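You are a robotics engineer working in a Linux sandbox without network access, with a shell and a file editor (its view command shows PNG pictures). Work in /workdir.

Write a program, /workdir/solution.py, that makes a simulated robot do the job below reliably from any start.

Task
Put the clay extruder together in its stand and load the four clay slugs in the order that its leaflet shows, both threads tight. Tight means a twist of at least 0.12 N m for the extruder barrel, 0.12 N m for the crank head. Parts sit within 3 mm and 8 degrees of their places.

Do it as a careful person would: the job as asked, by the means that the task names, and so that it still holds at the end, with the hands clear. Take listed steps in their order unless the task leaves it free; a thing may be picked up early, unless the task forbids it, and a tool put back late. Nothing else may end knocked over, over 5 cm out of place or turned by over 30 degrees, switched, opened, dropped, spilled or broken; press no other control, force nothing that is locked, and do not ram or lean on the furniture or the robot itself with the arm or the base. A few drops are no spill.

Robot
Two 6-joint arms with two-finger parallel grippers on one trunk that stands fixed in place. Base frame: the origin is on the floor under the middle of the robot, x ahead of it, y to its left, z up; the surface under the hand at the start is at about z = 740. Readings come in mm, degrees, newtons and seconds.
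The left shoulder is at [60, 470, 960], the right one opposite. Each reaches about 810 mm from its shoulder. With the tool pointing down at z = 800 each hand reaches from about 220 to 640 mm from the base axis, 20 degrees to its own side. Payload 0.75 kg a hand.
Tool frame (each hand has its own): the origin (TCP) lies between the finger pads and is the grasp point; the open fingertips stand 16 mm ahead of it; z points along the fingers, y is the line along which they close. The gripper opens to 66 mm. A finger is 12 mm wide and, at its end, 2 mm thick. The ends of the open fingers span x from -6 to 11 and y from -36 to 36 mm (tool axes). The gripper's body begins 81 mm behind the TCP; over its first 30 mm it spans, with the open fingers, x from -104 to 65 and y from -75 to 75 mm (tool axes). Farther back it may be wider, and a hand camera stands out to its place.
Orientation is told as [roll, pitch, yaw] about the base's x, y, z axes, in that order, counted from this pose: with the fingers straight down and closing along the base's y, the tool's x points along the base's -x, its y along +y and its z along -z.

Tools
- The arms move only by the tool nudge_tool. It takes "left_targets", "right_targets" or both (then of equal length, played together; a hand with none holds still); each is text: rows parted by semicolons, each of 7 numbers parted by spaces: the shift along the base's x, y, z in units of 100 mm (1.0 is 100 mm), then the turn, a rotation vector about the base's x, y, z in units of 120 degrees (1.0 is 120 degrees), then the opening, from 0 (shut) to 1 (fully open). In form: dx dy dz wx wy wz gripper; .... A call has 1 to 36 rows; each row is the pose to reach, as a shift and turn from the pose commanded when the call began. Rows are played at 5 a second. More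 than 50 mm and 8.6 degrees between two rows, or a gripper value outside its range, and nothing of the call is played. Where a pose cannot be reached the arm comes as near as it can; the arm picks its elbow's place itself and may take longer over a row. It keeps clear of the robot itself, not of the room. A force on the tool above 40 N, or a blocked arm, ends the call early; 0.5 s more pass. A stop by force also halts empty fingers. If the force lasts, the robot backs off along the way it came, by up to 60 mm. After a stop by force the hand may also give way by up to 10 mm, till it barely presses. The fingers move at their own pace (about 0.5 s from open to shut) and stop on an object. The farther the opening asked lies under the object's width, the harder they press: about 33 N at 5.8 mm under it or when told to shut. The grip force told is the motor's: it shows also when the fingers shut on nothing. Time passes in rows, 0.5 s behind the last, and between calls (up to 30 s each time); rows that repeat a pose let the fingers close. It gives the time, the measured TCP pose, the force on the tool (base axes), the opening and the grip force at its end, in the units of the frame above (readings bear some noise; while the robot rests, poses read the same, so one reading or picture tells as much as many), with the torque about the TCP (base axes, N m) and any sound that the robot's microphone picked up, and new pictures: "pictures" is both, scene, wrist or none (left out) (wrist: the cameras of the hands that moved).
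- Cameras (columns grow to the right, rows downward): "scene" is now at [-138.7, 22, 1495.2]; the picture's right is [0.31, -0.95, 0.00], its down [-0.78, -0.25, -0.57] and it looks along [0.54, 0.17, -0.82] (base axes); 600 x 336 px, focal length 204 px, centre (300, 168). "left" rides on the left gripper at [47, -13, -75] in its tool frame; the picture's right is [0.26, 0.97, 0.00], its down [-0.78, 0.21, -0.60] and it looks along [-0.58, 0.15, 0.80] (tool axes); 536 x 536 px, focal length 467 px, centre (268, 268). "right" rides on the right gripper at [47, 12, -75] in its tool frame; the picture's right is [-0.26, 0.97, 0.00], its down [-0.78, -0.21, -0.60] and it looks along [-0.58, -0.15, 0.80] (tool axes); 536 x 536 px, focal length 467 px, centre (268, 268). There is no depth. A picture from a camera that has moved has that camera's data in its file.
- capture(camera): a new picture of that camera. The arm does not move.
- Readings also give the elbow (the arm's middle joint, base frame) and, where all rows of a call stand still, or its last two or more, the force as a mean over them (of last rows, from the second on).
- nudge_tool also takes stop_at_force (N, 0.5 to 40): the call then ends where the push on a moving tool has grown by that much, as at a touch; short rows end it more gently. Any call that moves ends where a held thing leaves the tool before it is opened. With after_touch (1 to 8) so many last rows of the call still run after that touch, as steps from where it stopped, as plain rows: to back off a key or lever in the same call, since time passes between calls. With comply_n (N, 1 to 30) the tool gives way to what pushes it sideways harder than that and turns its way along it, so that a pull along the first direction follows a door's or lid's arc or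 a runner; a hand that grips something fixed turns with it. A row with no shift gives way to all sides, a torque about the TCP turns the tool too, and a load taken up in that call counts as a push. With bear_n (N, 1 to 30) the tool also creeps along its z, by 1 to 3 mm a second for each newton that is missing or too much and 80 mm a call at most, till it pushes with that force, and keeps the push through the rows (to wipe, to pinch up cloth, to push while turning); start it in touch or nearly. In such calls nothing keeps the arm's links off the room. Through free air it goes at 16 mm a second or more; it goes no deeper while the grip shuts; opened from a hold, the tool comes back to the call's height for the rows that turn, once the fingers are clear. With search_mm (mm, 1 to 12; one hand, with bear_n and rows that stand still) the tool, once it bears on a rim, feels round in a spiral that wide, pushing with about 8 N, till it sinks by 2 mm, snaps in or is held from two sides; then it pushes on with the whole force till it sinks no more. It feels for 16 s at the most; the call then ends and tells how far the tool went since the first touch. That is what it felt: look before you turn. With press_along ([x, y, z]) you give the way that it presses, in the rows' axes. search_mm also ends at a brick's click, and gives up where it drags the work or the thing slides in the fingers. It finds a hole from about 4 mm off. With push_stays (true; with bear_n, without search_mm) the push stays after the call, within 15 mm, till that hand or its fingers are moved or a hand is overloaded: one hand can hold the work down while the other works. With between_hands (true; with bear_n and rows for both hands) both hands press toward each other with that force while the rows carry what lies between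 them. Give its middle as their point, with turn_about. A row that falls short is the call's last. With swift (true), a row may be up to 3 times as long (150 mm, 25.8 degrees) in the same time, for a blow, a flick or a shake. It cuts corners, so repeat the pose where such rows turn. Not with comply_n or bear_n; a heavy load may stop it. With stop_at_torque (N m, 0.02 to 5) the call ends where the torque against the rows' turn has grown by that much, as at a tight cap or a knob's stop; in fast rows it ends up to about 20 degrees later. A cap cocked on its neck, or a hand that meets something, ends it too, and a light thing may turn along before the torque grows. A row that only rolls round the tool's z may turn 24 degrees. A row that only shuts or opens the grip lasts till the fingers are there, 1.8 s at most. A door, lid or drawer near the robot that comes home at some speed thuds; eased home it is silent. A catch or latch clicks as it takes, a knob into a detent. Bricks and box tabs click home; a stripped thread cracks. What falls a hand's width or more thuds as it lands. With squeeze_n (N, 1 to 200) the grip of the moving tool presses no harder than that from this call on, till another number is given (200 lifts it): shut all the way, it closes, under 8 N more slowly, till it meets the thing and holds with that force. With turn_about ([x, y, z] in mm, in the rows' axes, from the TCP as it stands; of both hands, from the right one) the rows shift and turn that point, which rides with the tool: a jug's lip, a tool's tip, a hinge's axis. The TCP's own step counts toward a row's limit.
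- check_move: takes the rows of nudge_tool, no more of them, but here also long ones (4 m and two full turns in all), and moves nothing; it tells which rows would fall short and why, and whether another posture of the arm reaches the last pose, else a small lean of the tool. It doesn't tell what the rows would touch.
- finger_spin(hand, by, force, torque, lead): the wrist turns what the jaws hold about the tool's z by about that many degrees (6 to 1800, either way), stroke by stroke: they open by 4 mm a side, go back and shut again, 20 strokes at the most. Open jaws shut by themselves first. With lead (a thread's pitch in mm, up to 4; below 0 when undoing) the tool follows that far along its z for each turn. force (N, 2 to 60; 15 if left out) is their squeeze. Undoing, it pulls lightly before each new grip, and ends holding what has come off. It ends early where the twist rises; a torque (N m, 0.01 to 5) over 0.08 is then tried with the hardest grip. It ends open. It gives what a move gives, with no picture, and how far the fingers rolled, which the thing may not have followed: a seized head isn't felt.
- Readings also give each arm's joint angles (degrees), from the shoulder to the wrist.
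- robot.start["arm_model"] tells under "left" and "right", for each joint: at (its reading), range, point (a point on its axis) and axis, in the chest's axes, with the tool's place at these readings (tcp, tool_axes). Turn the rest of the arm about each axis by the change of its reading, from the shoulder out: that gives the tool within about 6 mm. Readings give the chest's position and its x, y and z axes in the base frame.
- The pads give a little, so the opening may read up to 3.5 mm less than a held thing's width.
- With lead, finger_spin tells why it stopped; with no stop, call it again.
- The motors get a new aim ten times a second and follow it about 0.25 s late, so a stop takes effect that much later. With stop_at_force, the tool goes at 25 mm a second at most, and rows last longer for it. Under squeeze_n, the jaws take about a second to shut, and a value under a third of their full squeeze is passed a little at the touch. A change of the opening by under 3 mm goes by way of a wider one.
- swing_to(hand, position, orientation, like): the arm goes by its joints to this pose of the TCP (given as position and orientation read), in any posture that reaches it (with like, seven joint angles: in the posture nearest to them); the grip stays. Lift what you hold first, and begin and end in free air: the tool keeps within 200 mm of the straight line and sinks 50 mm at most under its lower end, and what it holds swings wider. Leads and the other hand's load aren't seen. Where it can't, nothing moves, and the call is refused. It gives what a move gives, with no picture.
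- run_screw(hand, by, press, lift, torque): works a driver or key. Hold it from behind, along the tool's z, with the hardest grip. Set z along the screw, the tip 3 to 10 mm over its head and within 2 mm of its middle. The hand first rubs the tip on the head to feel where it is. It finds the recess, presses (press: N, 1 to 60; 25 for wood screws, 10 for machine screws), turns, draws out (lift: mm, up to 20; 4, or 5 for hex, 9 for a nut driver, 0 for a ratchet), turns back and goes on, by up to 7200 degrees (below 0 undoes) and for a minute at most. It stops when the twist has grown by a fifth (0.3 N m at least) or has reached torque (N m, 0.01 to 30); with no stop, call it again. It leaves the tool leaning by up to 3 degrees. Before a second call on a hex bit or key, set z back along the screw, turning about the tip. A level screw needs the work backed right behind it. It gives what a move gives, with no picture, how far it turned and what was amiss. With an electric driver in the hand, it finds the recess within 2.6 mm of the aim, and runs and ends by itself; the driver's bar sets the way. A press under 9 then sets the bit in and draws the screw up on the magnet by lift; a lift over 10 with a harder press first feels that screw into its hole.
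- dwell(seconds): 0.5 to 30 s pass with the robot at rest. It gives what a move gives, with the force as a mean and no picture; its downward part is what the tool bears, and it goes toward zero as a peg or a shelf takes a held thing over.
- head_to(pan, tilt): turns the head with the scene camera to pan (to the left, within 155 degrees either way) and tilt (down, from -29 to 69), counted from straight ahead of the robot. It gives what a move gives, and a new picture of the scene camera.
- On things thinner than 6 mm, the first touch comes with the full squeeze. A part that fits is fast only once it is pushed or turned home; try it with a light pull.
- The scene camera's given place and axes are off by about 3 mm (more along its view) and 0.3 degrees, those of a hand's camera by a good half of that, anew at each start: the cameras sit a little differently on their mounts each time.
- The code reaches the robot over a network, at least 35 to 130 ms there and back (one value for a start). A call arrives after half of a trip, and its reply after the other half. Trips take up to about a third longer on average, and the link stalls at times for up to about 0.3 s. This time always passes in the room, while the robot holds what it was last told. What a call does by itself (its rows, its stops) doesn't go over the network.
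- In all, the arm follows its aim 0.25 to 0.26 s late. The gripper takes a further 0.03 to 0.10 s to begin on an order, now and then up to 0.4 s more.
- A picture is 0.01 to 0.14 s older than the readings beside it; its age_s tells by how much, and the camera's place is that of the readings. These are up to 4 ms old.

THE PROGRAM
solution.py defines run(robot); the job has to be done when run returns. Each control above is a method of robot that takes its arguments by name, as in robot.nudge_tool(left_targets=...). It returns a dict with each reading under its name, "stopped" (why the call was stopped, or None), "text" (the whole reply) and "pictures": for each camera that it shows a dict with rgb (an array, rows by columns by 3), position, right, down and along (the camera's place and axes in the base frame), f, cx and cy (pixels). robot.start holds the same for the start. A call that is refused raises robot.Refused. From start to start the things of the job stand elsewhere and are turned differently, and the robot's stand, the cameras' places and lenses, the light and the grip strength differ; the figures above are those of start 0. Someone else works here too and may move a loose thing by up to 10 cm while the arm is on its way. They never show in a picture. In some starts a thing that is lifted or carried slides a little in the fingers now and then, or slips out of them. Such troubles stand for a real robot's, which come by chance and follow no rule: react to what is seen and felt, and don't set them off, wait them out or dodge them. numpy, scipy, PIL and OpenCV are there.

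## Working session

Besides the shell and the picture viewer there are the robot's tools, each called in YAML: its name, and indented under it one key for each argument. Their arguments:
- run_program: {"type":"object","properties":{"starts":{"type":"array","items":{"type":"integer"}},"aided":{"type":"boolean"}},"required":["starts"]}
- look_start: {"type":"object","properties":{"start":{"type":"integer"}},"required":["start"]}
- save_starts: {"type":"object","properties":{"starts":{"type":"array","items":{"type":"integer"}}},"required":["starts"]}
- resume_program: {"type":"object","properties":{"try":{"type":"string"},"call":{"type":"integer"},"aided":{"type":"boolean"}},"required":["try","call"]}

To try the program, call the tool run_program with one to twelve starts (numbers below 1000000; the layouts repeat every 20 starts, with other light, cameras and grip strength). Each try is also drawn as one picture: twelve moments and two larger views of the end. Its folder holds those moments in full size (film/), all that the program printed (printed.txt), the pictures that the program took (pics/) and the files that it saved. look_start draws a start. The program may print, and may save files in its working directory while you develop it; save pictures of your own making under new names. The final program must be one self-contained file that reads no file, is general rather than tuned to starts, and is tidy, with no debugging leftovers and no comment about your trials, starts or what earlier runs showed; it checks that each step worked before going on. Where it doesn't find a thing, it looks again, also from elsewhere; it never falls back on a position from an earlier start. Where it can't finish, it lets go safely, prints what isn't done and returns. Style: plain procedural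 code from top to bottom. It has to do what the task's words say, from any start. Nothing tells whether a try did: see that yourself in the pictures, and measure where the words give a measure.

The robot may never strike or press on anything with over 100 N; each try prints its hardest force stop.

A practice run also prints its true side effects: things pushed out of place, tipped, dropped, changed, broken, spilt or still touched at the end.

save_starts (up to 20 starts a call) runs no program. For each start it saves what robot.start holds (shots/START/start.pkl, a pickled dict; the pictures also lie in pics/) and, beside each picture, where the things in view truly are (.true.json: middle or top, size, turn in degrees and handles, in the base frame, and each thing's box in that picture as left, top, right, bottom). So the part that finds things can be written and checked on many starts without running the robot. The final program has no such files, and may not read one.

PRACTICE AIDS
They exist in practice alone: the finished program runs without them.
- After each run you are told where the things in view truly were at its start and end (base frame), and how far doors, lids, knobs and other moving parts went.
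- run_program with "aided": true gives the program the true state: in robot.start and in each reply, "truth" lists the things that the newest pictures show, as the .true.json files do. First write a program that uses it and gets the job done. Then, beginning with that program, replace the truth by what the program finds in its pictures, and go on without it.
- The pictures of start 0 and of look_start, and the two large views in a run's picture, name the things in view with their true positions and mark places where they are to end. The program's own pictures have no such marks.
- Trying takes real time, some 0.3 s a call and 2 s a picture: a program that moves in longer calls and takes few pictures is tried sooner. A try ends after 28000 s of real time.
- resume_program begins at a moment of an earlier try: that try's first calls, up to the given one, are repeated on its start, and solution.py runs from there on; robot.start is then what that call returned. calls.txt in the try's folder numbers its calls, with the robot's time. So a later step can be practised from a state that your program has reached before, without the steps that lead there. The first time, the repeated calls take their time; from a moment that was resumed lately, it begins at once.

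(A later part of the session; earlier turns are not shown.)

run_program:
  starts: [205,211,215]

```text
start 205: the program ran to its end; ended at 1770 s after 488 calls; force stops 0; side effects: none; picture: runs/034_start205/film.png
truly, at the start (base frame, mm): extruder nozzle middle [531.0, 5.0, 749.0], turned 164.0 degrees; die disc middle [336.0, -91.0, 757.0], turned -115.0 degrees; purple clay slug middle [490.0, 170.0, 747.0], turned 75.0 degrees; white clay slug middle [405.0, -122.0, 747.0], turned 29.0 degrees; black clay slug middle [333.0, 157.0, 747.0], turned -120.0 degrees; brass piston middle [518.0, 70.0, 748.0], turned -103.0 degrees; extruder barrel middle [238.0, 74.0, 783.0], turned 2.0 degrees; crank head middle [498.0, -181.0, 779.0], turned 146.0 degrees; die rest middle [336.0, -91.0, 747.0], turned -115.0 degrees; extruder stand middle [425.0, 35.0, 765.0], turned -90.0 degrees; oval teal stone middle [365.0, -285.0, 745.0], turned -90.0 degrees; label middle [393.0, 373.0, 802.0], turned -90.0 degrees; round yellow stone middle [430.0, -285.0, 745.0], turned -105.0 degrees; small daisy stone middle [330.0, -332.0, 745.0], turned -70.0 degrees; label stand middle [395.0, 373.0, 771.0], turned -90.0 degrees; purple teardrop stone middle [398.0, -334.0, 745.0], turned -115.0 degrees
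truly, at the end (base frame, mm): extruder nozzle middle [425.0, 35.0, 791.0], turned 150.0 degrees; extruder barrel middle [392.0, 71.0, 790.0], turned -49.0 degrees; crank head middle [498.0, -181.0, 779.0], turned 146.0 degrees; label middle [393.0, 373.0, 802.0], turned -90.0 degrees; brass necklace middle [394.0, -490.0, 753.0], turned -90.0 degrees; pink mailer right inner wall middle [343.0, 463.0, 741.0], turned to -0.0 degrees (shut 90.0, open 0.0); label stand middle [395.0, 373.0, 771.0], turned -90.0 degrees; setting pad middle [395.0, -490.0, 745.0], turned -90.0 degrees; pink mailer right outer wall middle [343.0, 525.0, 741.0], turned to -0.0 degrees (shut 90.0, open 0.0); pink mailer right front ear middle [265.0, 534.0, 741.0], turned to -0.0 degrees (shut 90.0, open 0.0); pink mailer right back ear middle [421.0, 534.0, 741.0], turned to 0.0 degrees (shut 90.0, open 0.0); small daisy stone middle [330.0, -332.0, 745.0], turned -70.0 degrees; purple teardrop stone middle [398.0, -334.0, 745.0], turned -115.0 degrees; pink mailer middle [343.0, 635.0, 741.0], turned -90.0 degrees; pink mailer front wall middle [263.0, 635.0, 741.0], turned to 0.0 degrees (shut 90.0, open 0.0); pink mailer right lid wing middle [503.0, 541.0, 741.0], turned to 0.0 degrees (shut 90.0, open 0.0)
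truly, parts that move: pink mailer right inner wall turns from 90 (shut) to 0 (open) degrees: -0 at the start, -0 to -0 on the way, -0 at the end; pink mailer right wall top turns from 90 (shut) to 0 (open) degrees: -0 at the start, -0 to -0 on the way, -0 at the end; pink mailer right outer wall turns from 90 (shut) to 0 (open) degrees: -0 at the start, -0 to -0 on the way, -0 at the end; pink mailer right front ear turns from 90 (shut) to 0 (open) degrees: -0 at the start, -0 to -0 on the way, -0 at the end; pink mailer right back ear turns from 90 (shut) to 0 (open) degrees: 0 at the start, 0 to 0 on the way, 0 at the end; pink mailer front wall turns from 90 (shut) to 0 (open) degrees: 0 at the start, 0 to 0 on the way, 0 at the end; pink mailer right lid wing turns from 90 (shut) to 0 (open) degrees: 0 at the start, 0 to 0 on the way, 0 at the end; pink mailer back wall turns from 90 (shut) to 0 (open) degrees: -0 at the start, -0 to -0 on the way, -0 at the end
{'nozzle': 'table', 'die': 'table', 'purple': 'mouth', 'white': 'table', 'pink': 'mouth', 'black': 'mouth', 'piston': 'mouth'}
nozzle: dropped on purpose, table
die: dropped on purpose, table
die: the right arm was stopped: stopped in row 8 (right hand): the held thing left the tool; the commanded pose is now the measured one
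barrel: the barrel doesn't show in the stand
barrel: the barrel was not found
barrel: the barrel was not found
barrel: the barrel was not found
barrel: the barrel was not found
barrel: the barrel was not found
Stopped, because the barrel could not be put in its place. Not done: barrel, purple, white, pink, black, piston, crank.

start 211: the program ran to its end; ended at 801 s after 225 calls; force stops 0; side effects: none; picture: runs/034_start211/film.png
truly, at the start (base frame, mm): extruder nozzle middle [492.0, -127.0, 749.0], turned -9.0 degrees; brass piston middle [490.0, -177.0, 748.0], turned -103.0 degrees; extruder barrel middle [417.0, 118.0, 783.0], turned -132.0 degrees; crank head middle [489.0, 43.0, 779.0], turned -140.0 degrees; die rest middle [311.0, -198.0, 747.0], turned -105.0 degrees; extruder stand middle [375.0, -65.0, 765.0], turned -90.0 degrees; label middle [343.0, 273.0, 802.0], turned -90.0 degrees; label stand middle [345.0, 273.0, 771.0], turned -90.0 degrees; extruder leaflet middle [666.0, -114.0, 873.0], turned -96.0 degrees; purple teardrop stone middle [348.0, -434.0, 745.0], turned -115.0 degrees; small daisy stone middle [280.0, -432.0, 745.0], turned -70.0 degrees; pink mailer right inner wall middle [293.0, 363.0, 741.0], turned to -0.0 degrees (shut 90.0, open 0.0); pink mailer right outer wall middle [293.0, 425.0, 741.0], turned to -0.0 degrees (shut 90.0, open 0.0); pink mailer right back ear middle [371.0, 434.0, 741.0], turned to 0.0 degrees (shut 90.0, open 0.0)
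truly, at the end (base frame, mm): extruder nozzle middle [378.0, -78.0, 800.0], turned -29.0 degrees; extruder barrel middle [417.0, 118.0, 783.0], turned -132.0 degrees; crank head middle [489.0, 43.0, 779.0], turned -140.0 degrees; purple teardrop stone middle [348.0, -434.0, 745.0], turned -115.0 degrees; pink mailer right back ear middle [371.0, 434.0, 741.0], turned to 0.0 degrees (shut 90.0, open 0.0); small daisy stone middle [280.0, -432.0, 745.0], turned -70.0 degrees; pink mailer right outer wall middle [293.0, 425.0, 741.0], turned to -0.0 degrees (shut 90.0, open 0.0); pink mailer back wall middle [373.0, 535.0, 741.0], turned to -0.0 degrees (shut 90.0, open 0.0); pink mailer middle [293.0, 535.0, 741.0], turned -90.0 degrees; square pink stone middle [415.0, -432.0, 745.0], turned -80.0 degrees; round yellow stone middle [380.0, -385.0, 745.0], turned -105.0 degrees; brass necklace middle [344.0, -590.0, 753.0], turned -90.0 degrees; label middle [343.0, 273.0, 802.0], turned -90.0 degrees; setting pad middle [345.0, -590.0, 745.0], turned -90.0 degrees; pink mailer right inner wall middle [293.0, 363.0, 741.0], turned to -0.0 degrees (shut 90.0, open 0.0); pink mailer right lid wing middle [453.0, 441.0, 741.0], turned to 0.0 degrees (shut 90.0, open 0.0)
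truly, parts that move: pink mailer right inner wall turns from 90 (shut) to 0 (open) degrees: -0 at the start, -0 to -0 on the way, -0 at the end; pink mailer right outer wall turns from 90 (shut) to 0 (open) degrees: -0 at the start, -0 to -0 on the way, -0 at the end; pink mailer right back ear turns from 90 (shut) to 0 (open) degrees: 0 at the start, 0 to 0 on the way, 0 at the end; pink mailer back wall turns from 90 (shut) to 0 (open) degrees: -0 at the start, -0 to -0 on the way, -0 at the end; pink mailer right front ear turns from 90 (shut) to 0 (open) degrees: -0 at the start, -0 to -0 on the way, -0 at the end; pink mailer right lid wing turns from 90 (shut) to 0 (open) degrees: 0 at the start, 0 to 0 on the way, 0 at the end; pink mailer front wall turns from 90 (shut) to 0 (open) degrees: 0 at the start, 0 to 0 on the way, 0 at the end; pink mailer lid turns from 90 (shut) to 0 (open) degrees: -0 at the start, -0 to -0 on the way, -0 at the end
{'nozzle': 'mouth', 'die': 'mouth', 'purple': 'mouth', 'white': 'table', 'pink': 'table', 'black': 'mouth', 'piston': 'mouth'}
nozzle: the nozzle is no longer where it was
nozzle: dropped on purpose, mouth
nozzle: the nozzle doesn't show in the stand
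nozzle: the nozzle was not found
nozzle: the nozzle was not found
nozzle: the nozzle was not found
Stopped, because the nozzle could not be put in its place. Not done: nozzle, die, barrel, purple, white, pink, black, piston, crank.

start 215: the program ran to its end; ended at 1990 s after 835 calls; force stops 0; side effects: none; picture: runs/034_start215/film.png
truly, at the start (base frame, mm): extruder nozzle middle [273.0, 90.0, 749.0], turned 95.0 degrees; die disc middle [425.0, -325.0, 757.0], turned -115.0 degrees; purple clay slug middle [519.0, -133.0, 747.0], turned 172.0 degrees; white clay slug middle [447.0, -5.0, 747.0], turned 166.0 degrees; black clay slug middle [548.0, -34.0, 747.0], turned -89.0 degrees; brass piston middle [369.0, 78.0, 748.0], turned 47.0 degrees; extruder barrel middle [552.0, -388.0, 783.0], turned -164.0 degrees; crank head middle [439.0, 62.0, 779.0], turned -17.0 degrees; label middle [393.0, 223.0, 802.0], turned -90.0 degrees; label stand middle [395.0, 223.0, 771.0], turned -90.0 degrees; pink mailer right inner wall middle [343.0, 313.0, 741.0], turned to -0.0 degrees (shut 90.0, open 0.0); extruder stand middle [425.0, -115.0, 765.0], turned -90.0 degrees; pink mailer right wall top middle [343.0, 344.0, 741.0], turned to -0.0 degrees (shut 90.0, open 0.0); pink mailer right outer wall middle [343.0, 375.0, 741.0], turned to -0.0 degrees (shut 90.0, open 0.0); die rest middle [425.0, -325.0, 747.0], turned -115.0 degrees; pink mailer right front ear middle [265.0, 384.0, 741.0], turned to -0.0 degrees (shut 90.0, open 0.0)
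truly, at the end (base frame, mm): extruder nozzle middle [483.0, -217.0, 756.0], turned 27.0 degrees; extruder barrel middle [503.0, -255.0, 755.0], turned -151.0 degrees; crank head middle [439.0, 62.0, 779.0], turned -17.0 degrees; small daisy stone middle [330.0, -482.0, 745.0], turned -70.0 degrees; oval teal stone middle [365.0, -435.0, 745.0], turned -90.0 degrees; pink mailer middle [343.0, 485.0, 741.0], turned -90.0 degrees; purple teardrop stone middle [398.0, -484.0, 745.0], turned -115.0 degrees; pink mailer front wall middle [264.0, 485.0, 741.0], turned to 0.0 degrees (shut 90.0, open 0.0); round yellow stone middle [430.0, -435.0, 745.0], turned -105.0 degrees; pink mailer back wall middle [423.0, 485.0, 741.0], turned to -0.0 degrees (shut 90.0, open 0.0); pink mailer right outer wall middle [343.0, 375.0, 741.0], turned to -0.0 degrees (shut 90.0, open 0.0); pink mailer right front ear middle [265.0, 384.0, 741.0], turned to -0.0 degrees (shut 90.0, open 0.0); square pink stone middle [465.0, -482.0, 745.0], turned -80.0 degrees; pink mailer left outer wall middle [343.0, 595.0, 741.0], turned to -0.0 degrees (shut 90.0, open 0.0); pink mailer right back ear middle [421.0, 384.0, 741.0], turned to 0.0 degrees (shut 90.0, open 0.0); pink mailer left front ear middle [265.0, 586.0, 741.0], turned to -0.0 degrees (shut 90.0, open 0.0)
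truly, parts that move: pink mailer right inner wall turns from 90 (shut) to 0 (open) degrees: -0 at the start, -0 to -0 on the way, -0 at the end; pink mailer right wall top turns from 90 (shut) to 0 (open) degrees: -0 at the start, -0 to -0 on the way, -0 at the end; pink mailer right outer wall turns from 90 (shut) to 0 (open) degrees: -0 at the start, -0 to -0 on the way, -0 at the end; pink mailer right front ear turns from 90 (shut) to 0 (open) degrees: -0 at the start, -0 to -0 on the way, -0 at the end; pink mailer front wall turns from 90 (shut) to 0 (open) degrees: 0 at the start, 0 to 0 on the way, 0 at the end; pink mailer back wall turns from 90 (shut) to 0 (open) degrees: -0 at the start, -0 to -0 on the way, -0 at the end; pink mailer right back ear turns from 90 (shut) to 0 (open) degrees: 0 at the start, 0 to 0 on the way, 0 at the end; pink mailer left outer wall turns from 90 (shut) to 0 (open) degrees: -0 at the start, -0 to -0 on the way, -0 at the end
{'nozzle': 'mouth', 'die': 'table', 'purple': 'mouth', 'white': 'table', 'pink': 'mouth', 'black': 'mouth', 'piston': 'table'}
nozzle: dropped on purpose, mouth
nozzle: the nozzle doesn't show in the stand
nozzle: the fingers did not close on the nozzle
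die: dropped on purpose, table
die: the right arm was stopped: stopped in row 1 (right hand): the held thing left the tool; the commanded pose is now the measured one
die: the fingers did not close on the die
die: the fingers did not close on the die
purple: dropped on purpose, mouth
white: dropped on purpose, table
pink: dropped on purpose, mouth
pink: the pink doesn't show in the bore
black: dropped on purpose, mouth
black: the black is stuck in the mouth
black: the right arm was stopped: stopped in row 4 (right hand): the held thing left the tool; the commanded pose is now the measured one
black: the black is stuck in the mouth
black: the fingers did not close on the black
black: the right arm was stopped: stopped in row 13 (right hand): the held thing left the tool; the commanded pose is now the measured one
Stopped, because the black could not be put in its place. Not done: black, piston, crank.
```

```bash
cd /workdir; echo == 215; awk '/DROP black/{d=1} d' runs/034_start215/log.txt | grep "DROP\|PRINT\|perched\|turn_over\|pick \|fingers 0\|set_down\|fit fallen.*share 0\.[6-9]\|down \|rings\|STOP" | cut -c1-165 | head -50; echo == 211; awk '/DROP/{d=1} d' runs/034_start211/log.txt | grep "PRINT\|perched\|look_at\|fit fallen.*share 0\.[6-9]" | cut -c1-165 | head -14
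```

```text
== 215
 666 1564.7 DROP black mouth [ 423.3 -120.2  918.4]
 666 1564.7 PRINT black: dropped on purpose, mouth
 668 1569.9   rings 0.15 100000000000000000000001111111100000000000
 671 1581.8   fingers 0 -> 0.2 0.1
 680 1599.3   down 0:1.1,0.1,19.1 0:1.3,0.4,17.4 0:1.1,0.3,17.4 0.5:0.9,0.1,17.5 1:1.0,0.6,17.2 2:0.3,-0.2,17.0 4:1.7,1.2,16.0 4:1.6,0.9,16.0
 684 1607.8   rings 0.15 000000011111111111000000000000000000000000
 687 1619.8   fingers 0 -> 0.0 0.1
 695 1635.3   down 0:-0.5,-0.7,19.5 0:-0.1,-1.7,16.6 0:1.6,0.4,17.1 0.5:0.8,-1.1,16.9 1:0.7,-1.3,16.9 2:0.8,-1.2,16.7 4:1.1,-1.1,16.4
 699 1643.8   rings 0.16 001101111110000010000000000000000000011111
 702 1655.3   fingers 0 -> 0.3 0.2
 709 1668.8   down 0:-0.5,-1.3,17.0 0:0.9,0.1,16.9 0.5:0.2,-0.3,16.8 1:1.6,0.6,16.9 2:-0.1,-0.9,16.8 4:0.6,-0.6,16.5
 713 1677.2   rings 0.16 001110111100000000111110000000011111110000
 716 1688.9   fingers 0 -> 0.0 0.1
 723 1702.5   down 0:0.1,-1.8,16.3 0:0.8,-0.2,16.1 0.5:1.3,0.3,16.3 1:0.5,-0.8,16.0 2:0.7,-0.7,15.9 4:0.3,-1.1,15.6
 725 1706.0 PRINT black: the black is stuck in the mouth
 731 1725.0   fit fallen black lean 95 hd 42 share 0.90 n 53 p [ 421.3 -120.6  879.7] r [-33.8  90.3  32.9] sd [0.9 0.6 1.8 7.4 5.8 2.3] from [ 427.7 -114.5  880.1]
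 731 1725.0   fit fallen black lean 96 hd 48 share 0.90 n 53 p [ 422.7 -121.   878.8] r [-40.5  89.7  36.1] sd [0.9 0.6 1.8 6.4 6.9 2.5] from [ 433.2 -104.9  880.1]
 731 1725.0   fit fallen black lean 94 hd 49 share 0.88 n 53 p [ 421.3 -121.9  881.1] r [-43.6  84.9  33.5] sd [1.1 0.6 2.1 4.9 6.3 2.6] from [ 416.7 -114.5  880.1]
 731 1725.0   fit fallen black lean 36 hd -168 share 0.66 n 71 p [ 433.  -113.8  873. ] r [-53.8 -11.5 171.4] sd [1.2 0.7 2.3 4.2 2.1 5.8] from [ 433.2 -124.   880.1
 731 1725.0   perched  black -> (R[-33.8  90.3  32.9] [ 421.3 -120.6  879.7])
 731 1725.0 turn_over  black
 731 1725.0 pick  right black (7.50 3 12) R[-53.9 141.3  16.2]
 733 1736.3   fit fallen black lean 86 hd -134 share 0.76 n 123 p [ 431.1 -112.1  880. ] r [  96.3   41.2 -102.9] sd [0.3 0.2 0.3 3.3 3.4 0.7] from [ 426.9 -115.6  8
 737 1743.6   fingers 0 -> 24.2 10.3
 738 1744.8 STOP nudge_tool stopped in row 4 (right hand): the held thing left the tool; the commanded pose is now the measured one
 739 1745.6 pick TROUBLE the right arm was stopped: stopped in row 4 (right hand): the held thing left the tool; the commanded pose is now the measured one
 739 1745.6 turn_over TROUBLE the right arm was stopped: stopped in row 4 (right hand): the held thing left the tool; the commanded pose is now the measured one
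 739 1745.6 PRINT black: the right arm was stopped: stopped in row 4 (right hand): the held thing left the tool; the commanded pose is now the measured one
 744 1756.8   rings 0.24 001121100000000000000111111000000000000000
 747 1768.7   fingers 0 -> 0.2 23.8
 754 1782.3   down 0:-0.7,-0.7,16.2 0:-0.7,-0.7,15.8 0.5:0.4,0.6,15.8 1:0.1,0.2,15.7 2:0.1,0.1,15.4 4:0.3,0.3,15.3
 758 1790.7   rings 0.16 001111110000000000011110000000001010000000
 761 1802.5   fingers 0 -> 0.0 0.0
 768 1816.1   down 0:-0.9,-0.5,16.7 0:-0.1,0.5,17.0 0.5:-0.3,0.3,16.9 1:-0.2,0.0,16.7 2:-0.3,-0.1,16.4 4:-0.5,-0.2,16.3
 772 1824.5   rings 0.14 001100111000000000010000000000000111100000
 775 1836.1   fingers 0 -> 0.0 0.1
 784 1853.2   down 0:-1.2,-0.4,17.3 0:-0.2,0.2,15.8 0:-0.1,0.3,16.0 0.5:0.1,0.4,15.8 1:-0.4,-0.2,15.9 2:0.2,0.4,15.6 4:-0.4,-0.1,15.5
 788 1861.6   rings 0.18 001111110000000000001111100111111000000000
 791 1873.4   fingers 0 -> 0.0 0.1
 799 1888.5   down 0:-0.5,-0.5,16.7 0:0.9,0.5,16.3 0.5:0.3,0.1,16.6 1:0.5,0.1,16.3 2:0.6,-0.1,16.2 4:0.7,-0.1,16.0
 801 1892.2 PRINT black: the black is stuck in the mouth
 807 1911.0   fit fallen black lean 95 hd 41 share 0.86 n 53 p [ 421.4 -120.6  879.4] r [-33.3  91.   32.3] sd [0.9 0.6 1.8 7.3 6.2 2.4] from [ 427.7 -114.5  880.1]
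 807 1911.0   fit fallen black lean 97 hd 42 share 0.86 n 53 p [ 422.1 -120.2  878.3] r [-34.1  92.4  32.2] sd [0.9 0.6 1.8 7.3 6.3 2.4] from [ 433.2 -104.9  880.1]
 807 1911.0   fit fallen black lean 93 hd 40 share 0.86 n 53 p [ 420.5 -120.9  880.6] r [-26.2  92.1  37.5] sd [1.2 0.7 2.3 6.5 4.4 2.5] from [ 416.7 -114.5  880.1]
 807 1911.0   fit fallen black lean 97 hd -25 share 0.71 n 51 p [ 420.5 -112.6  879.7] r [ 21.1  95.2 -19. ] sd [1.1 0.6 2.  7.8 4.3 2.5] from [ 433.2 -124.   880.1]
 807 1911.0   perched  black -> (R[-26.2  92.1  37.5] [ 420.5 -120.9  880.6])
 807 1911.0 turn_over  black
 807 1911.0 pick  right black (7.50 3 12) R[-53.8 144.5  10.9]
 809 1922.4   fit fallen black lean 88 hd -134 share 0.78 n 113 p [ 434.2 -110.   877.6] r [  97.4   51.3 -107.3] sd [0.4 0.3 0.5 3.6 3.7 0.8] from [ 426.2 -116.1  8
 813 1929.3   fingers 0 -> 24.5 11.2
== 211
  53  155.2 PRINT nozzle: dropped on purpose, mouth
  56  160.7 look_at  right [372.8 -64.6 790.8] 210 0 16
  58  164.3 look_at  right [372.8 -64.6 790.8] 210 50 16
  60  169.4 look_at  right [372.8 -64.6 790.8] 210 -50 16
  62  176.6 PRINT nozzle: the nozzle doesn't show in the stand
  64  184.2 look_at  right [420. -94. 749.] 270 0.00
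  66  190.3 look_at  right [372.8 -64.6 795.6] 200
  68  193.7   fit fallen nozzle lean 58 hd 58 share 0.67 n 127 p [372.6 -71.3 793.7] r [-13.7  62.7  82.5] sd [1.  0.7 1.8 1.5 2.2 1.6] from [372.8 -64.6 795.6]
  68  193.7   fit fallen nozzle lean 1 hd -171 share 0.85 n 174 p [375.2 -78.  792. ] r [ 0.1 -0.9  0.5] sd [0.3 0.2 0.6 0.8 0.7 0.9] from [378.3 -74.2 795.6]
  68  193.7   perched  nozzle -> None
  68  193.7 look_at  right [372.8 -64.6 749. ] 270 0.00
  70  212.1 look_at  right [424. -94. 749.] 270 0.00
  72  219.1 look_at  right [205.  -64.6 749. ] 270 70.00
  75  233.0 look_at  left [205.   85.4 749. ] 270 -70.00
```

```bash
cd /workdir && echo == 205; awk '/DROP die/{d=1} d' runs/034_start205/log.txt | awk '/barrel was not found/{exit} {print}' | grep "DROP\|PRINT\|turn_over\|pick \|fingers 0\|set_down\|down \|rings\|STOP\|CHECK\|measure_load\|measure_seat\|lower\|twists\|stroke\|steer 0.6" | cut -c1-175 | head -60
```

```text
== 205
  83  225.4 DROP die table [332.3 -88.5 830.9]
  83  225.4 PRINT die: dropped on purpose, table
  93  253.2 pick  right die (-0.30 3 16) R[-77.3 150.4   8.1]
  99  268.2   down 0:-1.3,-2.0,1.5 0:0.0,0.6,-1.2
 100  270.2   fingers 0 -> 23.7 12.5
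 102  273.0   fit measure_load share 0.82 n 78 p [ 1.  -0.1 12.7] r [  77.7 -151.8   -6.6] sd [0.4 0.1 0.7 0.6 1.1 0.7] from [ 1.6 -0.  11.8]
 103  275.9 STOP nudge_tool stopped in row 8 (right hand): the held thing left the tool; the commanded pose is now the measured one
 104  276.7 PRINT die: the right arm was stopped: stopped in row 8 (right hand): the held thing left the tool; the commanded pose is now the measured one
 114  304.9 pick  right die (-0.30 3 16) R[-77.8 150.2   8.2]
 120  320.4   down 0:-1.2,-1.3,2.4 0:-0.5,0.6,-1.1
 121  322.4   fingers 0 -> 23.7 12.6
 123  325.2   fit measure_load share 0.78 n 78 p [ 1.9  0.  11.6] r [  78.2 -151.1   -7.3] sd [0.4 0.1 0.7 0.6 1.1 0.7] from [ 1.9 -0.  11.9]
 125  331.2   fit measure_load share 0.77 n 75 p [ 0.9 -0.2 12.3] r [  75.7 -146.3  -10.5] sd [0.5 0.1 0.8 0.6 1.1 0.7] from [ 1.9  0.  11.6]
 128  336.4   fit measure_load share 0.79 n 75 p [ 0.5 -0.3 13.1] r [  76.1 -146.9   -9.6] sd [0.5 0.1 0.8 0.6 1.1 0.7] from [ 0.9 -0.2 12.3]
 133  344.8   steer 0.6 1.5 0.0,0.2,-1.7/0.9 0.4,0.3,-3.0/0.3 0.9,0.2,-1.8/0.4 0.4,-0.2,2.0/0.2 0.8,-0.5,1.0/0.2 0.3,-0.1,0.9/0.2 | lead [-0.   0.1 -0.1 -0.   0.   0.1]
 133  344.8   lower  right die R[ 0.4  0.2 54.6] [417.4  34.8 801.2] -> True
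 138  356.7   rings 0.31 223210011211000000000000000000000000000100
 141  370.5   fingers 0 -> 0.0 0.1
 148  383.5   down 0:-0.7,0.1,14.7 0:-0.7,0.1,7.9 0:1.5,-0.1,1.7 0:2.6,-0.7,0.3
 152  394.0   rings 0.45 412211222001000000000000000111000000011111
 152  394.0 CHECKPOINT barrel
 156  408.2 pick  left barrel (24 3 10) R[179.9   5.7   0. ]
 161  423.2   fingers 0 -> 24.0 33.1
 163  426.0   fit measure_load share 0.79 n 222 p [3.6 0.1 8.2] r [179.9   5.6   1. ] sd [0.1 0.  0.1 0.1 0.1 0.6] from [ 4.  -0.1  9.4]
 165  435.3   fit measure_load share 0.39 n 219 p [ 2.9 -0.7  7.7] r [-179.9   -5.5   -0.5] sd [0.1 0.1 0.1 0.1 0.2 0.7] from [3.6 0.1 8.2]
 165  435.3   fit measure_load share 0.50 n 294 p [ 4.9 -0.5 23.2] r [-179.8   -5.7   -0.3] sd [0.1 0.1 0.1 0.1 0.1 0.7] from [3.6 0.1 8.2]
 169  443.4   fit measure_load share 0.73 n 277 p [ 2.8 -0.  28.6] r [179.8   5.7   1.6] sd [0.1 0.1 0.1 0.1 0.1 0.7] from [ 4.9 -0.5 23.2]
 177  456.8   steer 0.6 1.5 -2.3,0.4,-3.9/1.1 -0.8,-0.4,-3.0/0.4 -0.3,-0.9,0.7/0.2 2.0,-0.8,2.2/0.6 1.4,0.5,0.8/0.4 1.8,-1.0,4.4/0.5 2.3,-0.8,0.9/0.7 1.4,-0.3,0.3/0.4 0.8,0.4,
 181  464.2   down 0:-0.4,-0.2,3.7 0:-0.3,-0.3,3.6 0.5:-0.1,-0.4,3.6 1:0.2,-0.9,3.6
 181  464.2   lower  left barrel R[ -0.3   0.5 -50.5] [417.4  35.2 802.4] -> True
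 184  470.4 CHECKPOINT barrel_in
 184  470.4   plan_strokes  barrel -> (left 0 (-203.50 102.50))
 188  487.9   fit measure_seat share 0.75 n 458 p [417.9  35.2 794.8] r [-0.1 -0.4  0.4] sd [0.1 0.1 0.2 0.1 0.1 0.1] from [418.4  35.2 795. ]
 188  487.9   fit measure_seat share 0.21 n 205 p [417.9  35.3 805. ] r [-0.3 -0.3  0.4] sd [0.2 0.2 0.2 0.2 0.2 0. ] from [417.9  35.2 794.8]
 190  492.8   fit measure_seat share 0.68 n 486 p [419.1  36.2 795.2] r [ 0.2 -0.2  0.1] sd [0.2 0.1 0.2 0.1 0.1 0.1] from [418.4  35.2 795. ]
 190  492.8   fit measure_seat share 0.28 n 199 p [419.2  36.  795.2] r [ 0.3 -0.2  0.1] sd [0.2 0.1 0.2 0.1 0.2 0. ] from [419.1  36.2 795.2]
 192  500.0   fit measure_seat share 0.75 n 464 p [416.6  35.8 797.1] r [ 0.2  0.5 -0.3] sd [0.1 0.2 0.3 0.1 0.1 0.1] from [418.4  35.2 795. ]
 192  500.0   fit measure_seat share 0.21 n 209 p [416.6  35.8 808.5] r [ 0.2  0.6 -0.3] sd [0.2 0.2 0.2 0.2 0.1 0. ] from [416.6  35.8 797.1]
 192  500.0 measure_seat TROUBLE the barrel doesn't show in the stand
 192  500.0 PRINT barrel: the barrel doesn't show in the stand
```

```bash
cd /workdir; wc -l dev/src/*.py; cat dev/src/00_head.py dev/src/10_parts.py
```

```text
   96 dev/src/00_head.py
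   61 dev/src/10_parts.py
  137 dev/src/20_fit.py
  140 dev/src/25_spot.py
  209 dev/src/30_arm.py
  112 dev/src/35_clear.py
  135 dev/src/40_see.py
  190 dev/src/50_find.py
  298 dev/src/60_handle.py
   90 dev/src/65_check.py
   92 dev/src/70_screw.py
   88 dev/src/80_run.py
 1648 total
"""Put the clay extruder together in its stand, load the slugs, and tighten both threads.

Lengths are in mm and angles in degrees. A pose is a rotation matrix R and a position p.
The arms are soft and their readings are off, so every target is measured with the hand's own
camera, by fitting the known shapes to its picture, and the hand is then steered to it in small steps.
"""
import contextlib
import itertools

import cv2
import numpy as np
from scipy.spatial import ConvexHull
from scipy.spatial.transform import Rotation

TABLE = 740.0
UP = np.array([0.0, 0.0, 1.0])
DOWN = np.diag([-1.0, 1.0, -1.0])


class Trouble(Exception):
    """A step did not work."""


# ---------------------------------------------------------------- geometry

def turn(vector):
    """The rotation matrix of a rotation vector."""
    return cv2.Rodrigues(np.radians(np.asarray(vector, float)))[0]


def turn_of(matrix):
    """The rotation vector of a rotation matrix."""
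    return Rotation.from_matrix(matrix).as_rotvec(degrees=True)


def heading(vector):
    return np.degrees(np.arctan2(vector[1], vector[0]))


def lean(R):
    """The angle between a frame's z axis and the vertical."""
    return np.degrees(np.arccos(np.clip(R[2, 2], -1, 1)))


def wrapped(angle, period=360.0):
    return (angle + period / 2) % period - period / 2


def pointing(yaw, tilt):
    """A tool orientation: fingers down, swung forward by tilt, then turned about the vertical by yaw."""
    return turn(UP * yaw) @ turn([0, -tilt, 0]) @ DOWN


def loop(radius, z, sides=36):
    """A closed level polygon round the z axis; with six sides, its flats face along x."""
    angles = (np.arange(sides + 1) + 0.5) * 2 * np.pi / sides
    radius = radius / np.cos(np.pi / sides) if sides == 6 else radius
    return np.c_[radius * np.cos(angles), radius * np.sin(angles), np.full(sides + 1, float(z))]


def lathe(profile, sides=36):
    """The corners of a convex solid with this profile of (radius, height) pairs."""
    return np.vstack([loop(radius, z, sides)[:-1] for radius, z in profile])


def cylinder(radius, low, high, bevel=0.0, sides=36):
    """The corners of an upright cylinder or prism with bevelled ends."""
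    return lathe([(radius - bevel, low), (radius, low + bevel), (radius, high - bevel), (radius - bevel, high)], sides)


def box(low, high, bevel=0.0):
    """The corners of a box with bevelled edges."""
    signs = np.array(list(itertools.product((-1, 1), repeat=3)))
    middle, half = (np.array(high) + low) / 2, (np.array(high) - low) / 2
    return np.vstack([middle + signs * (half - bevel + bevel * axis) for axis in np.eye(3)])


def make_shape(solids, creases=(), sunk=0.0):
    """A shape: convex solids, and lines on them that show as edges, up to `sunk` below their tops."""
    lowered = [np.c_[points[:, :2], np.minimum(points[:, 2], points[:, 2].max() - sunk)] for points in solids]
    planes = [np.unique(ConvexHull(points).equations.round(4), axis=0) for points in lowered]
    return dict(solids=list(solids), creases=list(creases), planes=planes)


def placed(shape, R, p):
    return dict(solids=[points @ R.T + p for points in shape["solids"]],
                creases=[points @ R.T + p for points in shape["creases"]],
                planes=[np.c_[planes[:, :3] @ R.T, planes[:, 3] - planes[:, :3] @ R.T @ p] for planes in shape["planes"]])


def raised(shape, z):
    return placed(shape, np.eye(3), UP * z)


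def joined(shapes):
    return {key: [item for shape in shapes for item in shape[key]] for key in ("solids", "creases", "planes")}


# ---------------------------------------------------------------- the things of the job

STAND = make_shape([box([-54.6, -75, -1.1], [54.6, 75, 13.9], 1.4), lathe([(23.1, 35.8), (23.1, 50.75)], 6),
                    box([22, -14, 13], [46.6, 14, 51], 2)],
                   [loop(17.85, 50.75, 6), loop(16.4, 49.6, 6), loop(23.1, 50.75, 6)], 1.6)
NOZZLE = make_shape([cylinder(15.87, 0, 18, 0.9, 6)], [loop(13.05, 16.7), loop(14.3, 18), loop(7.2, 0)], 1.5)
DIE = make_shape([cylinder(12.3, 0, 4, 0.7)], [loop(2.7, 4, 4)], 0.5)
BARREL = make_shape([cylinder(12.6, 0, 85, 0.7), cylinder(14.9, 50.2, 68.6)], [loop(11.2, 85), loop(14.9, 68.6)], 1.0)
SLUG = make_shape([cylinder(9.2, 0, 15, 1.2)], [loop(9.1, 13.9)], 0.7)
PISTON = make_shape([cylinder(9.3, 0, 16, 1.0)], [loop(8.4, 16)], 1.2)
CRANK = make_shape([cylinder(16.87, 0, 18.2, 1.0), cylinder(3.95, 17, 70, 0, 16), cylinder(6.4, 66.4, 79.4, 0.8, 20)]
                   + [cylinder(*size)[:, [0, 2, 1]] + UP * 73 for size in
                      ((2.65, -30, 30, 0, 12), (4.8, 27.6, 37, 1, 16), (4.8, -37, -27.6, 1, 16))])

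# The leaflet's frame has its origin in the middle of its foot. A place on it is (0, to the left, up the page).
PAGE = turn([0, 30, 0])
LEAFLET = make_shape([box([0, -210, 2], [1, 210, 305]) @ PAGE.T],
                     [np.array([[0, -106, 17], [0, -197, 17], [0, -197, 84], [0, -106, 84], [0, -106, 17]]) @ PAGE.T])
SLUG_ICONS = [(0, left, 175) for left in (110, 10, -90, -190)]

# Colours as tints: the logarithms of red to green, blue to green and brightness, against the background.
TINTS = dict(purple=(0.24, 0.73, -0.2), pink=(0.8, 0.5, -0.12), white=(0.09, 0.08, 0.3), black=(0, 0.03, -0.5),
             brass=(0.21, -0.47, -0.22), blue=(-0.48, 0.52, -0.4), brown=(0.31, -0.08, -0.33), teal=(-0.09, 0.06, -0.07),
             steel=(0.1, 0.11, 0))
SLUG_COLOURS = ("purple", "white", "pink", "black")

# What else may stand about: something small, and the neighbours' leaflets on both sides of the job's own.
SMALL_THING = cylinder(13, 0, 17)
NEIGHBOURS = make_shape([box([0, y, 0], [60, y + 500, 305]) @ PAGE.T for y in (-780, 280)])

# The block that carries the robot's arms hangs over the near edge of the table, and shades a strip of it.
BASE_EDGE, BASE_TOP, SHADE_EDGE = 172.0, 835.0, 220.0
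BASE = make_shape([box([-200, -600, 0], [BASE_EDGE, 600, BASE_TOP])])

# marks: what shows from afar, as (colour or None for any, height, radius, weight).
# body: the height of the middle of its thickest piece. looks: the colours that this piece may seem to have.
# grip: the height on the part that goes between the pads, and where that lies in the tool's frame (x, z).
# twist: the same for screwing the part in. width: its width at the grip. squeeze and weight are in N.
# period: the pads may close along the part's x axis and at every multiple of this angle from it; 0 for any angle.
# entering: how deep it is lowered into the mouth, the least depth that shows it went in, and how hard it is pressed.
# rest, seat: the height of its foot over the table when it is put in, and when it is home; loose parts have neither.
PARTS = {
    "nozzle": dict(shape=NOZZLE, height=18, width=32, grip=(10, 3, 16), period=60, squeeze=30, weight=0.2,
                   entering=(7.5, 4, 2), rest=42, seat=42, body=9, looks=["blue"], marks=[("blue", 11, 18, 1.0)]),
    "die": dict(shape=DIE, height=4, width=24.6, grip=(-0.3, 3, 16), period=0, squeeze=15, weight=0.1,
                entering=(0, 0, 0), body=2, looks=["steel", "white"], marks=[("brown", 3, 26, 1.6)]),
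    "barrel": dict(shape=BARREL, height=85, width=25.2, grip=(24, 3, 10), twist=(59, 0, 5), period=0, squeeze=35,
                   weight=0.4, entering=(6, 2, 1), rest=55.5, seat=50.7, body=59, looks=["black"],
                   marks=[("black", 55, 14, 0.7), (None, 84, 12, 0.3), (None, 8, 13, 0.5), (None, -25, 10, -0.3)]),
    "piston": dict(shape=PISTON, height=16, width=18.6, grip=(8.5, 3, 16), period=0, squeeze=20, weight=0.3,
                   entering=(5.5, 2.5, 1), body=8, looks=["brass"], marks=[("brass", 9, 11, 1.0)]),
    "crank": dict(shape=CRANK, height=79, width=34, grip=(10, 3, 11), twist=(9, 0, 11), period=180, squeeze=35,
                  weight=0.5, entering=(6, 2, 1), rest=130, seat=125.5, body=9, looks=["blue"],
                  marks=[("blue", 9, 18, 0.8), (None, 45, 5, 0.5), (None, 73, 8, 0.3)]),
}
PARTS.update({colour: dict(shape=SLUG, height=15, width=18.4, grip=(8, 3, 16), period=0, squeeze=12, weight=0.1,
                           entering=(5.5, 2.5, 1), body=7.5, looks=[colour], marks=[(colour, 9, 11, 1.0)])
              for colour in SLUG_COLOURS})
TALL_PARTS = ("crank", "barrel")
```

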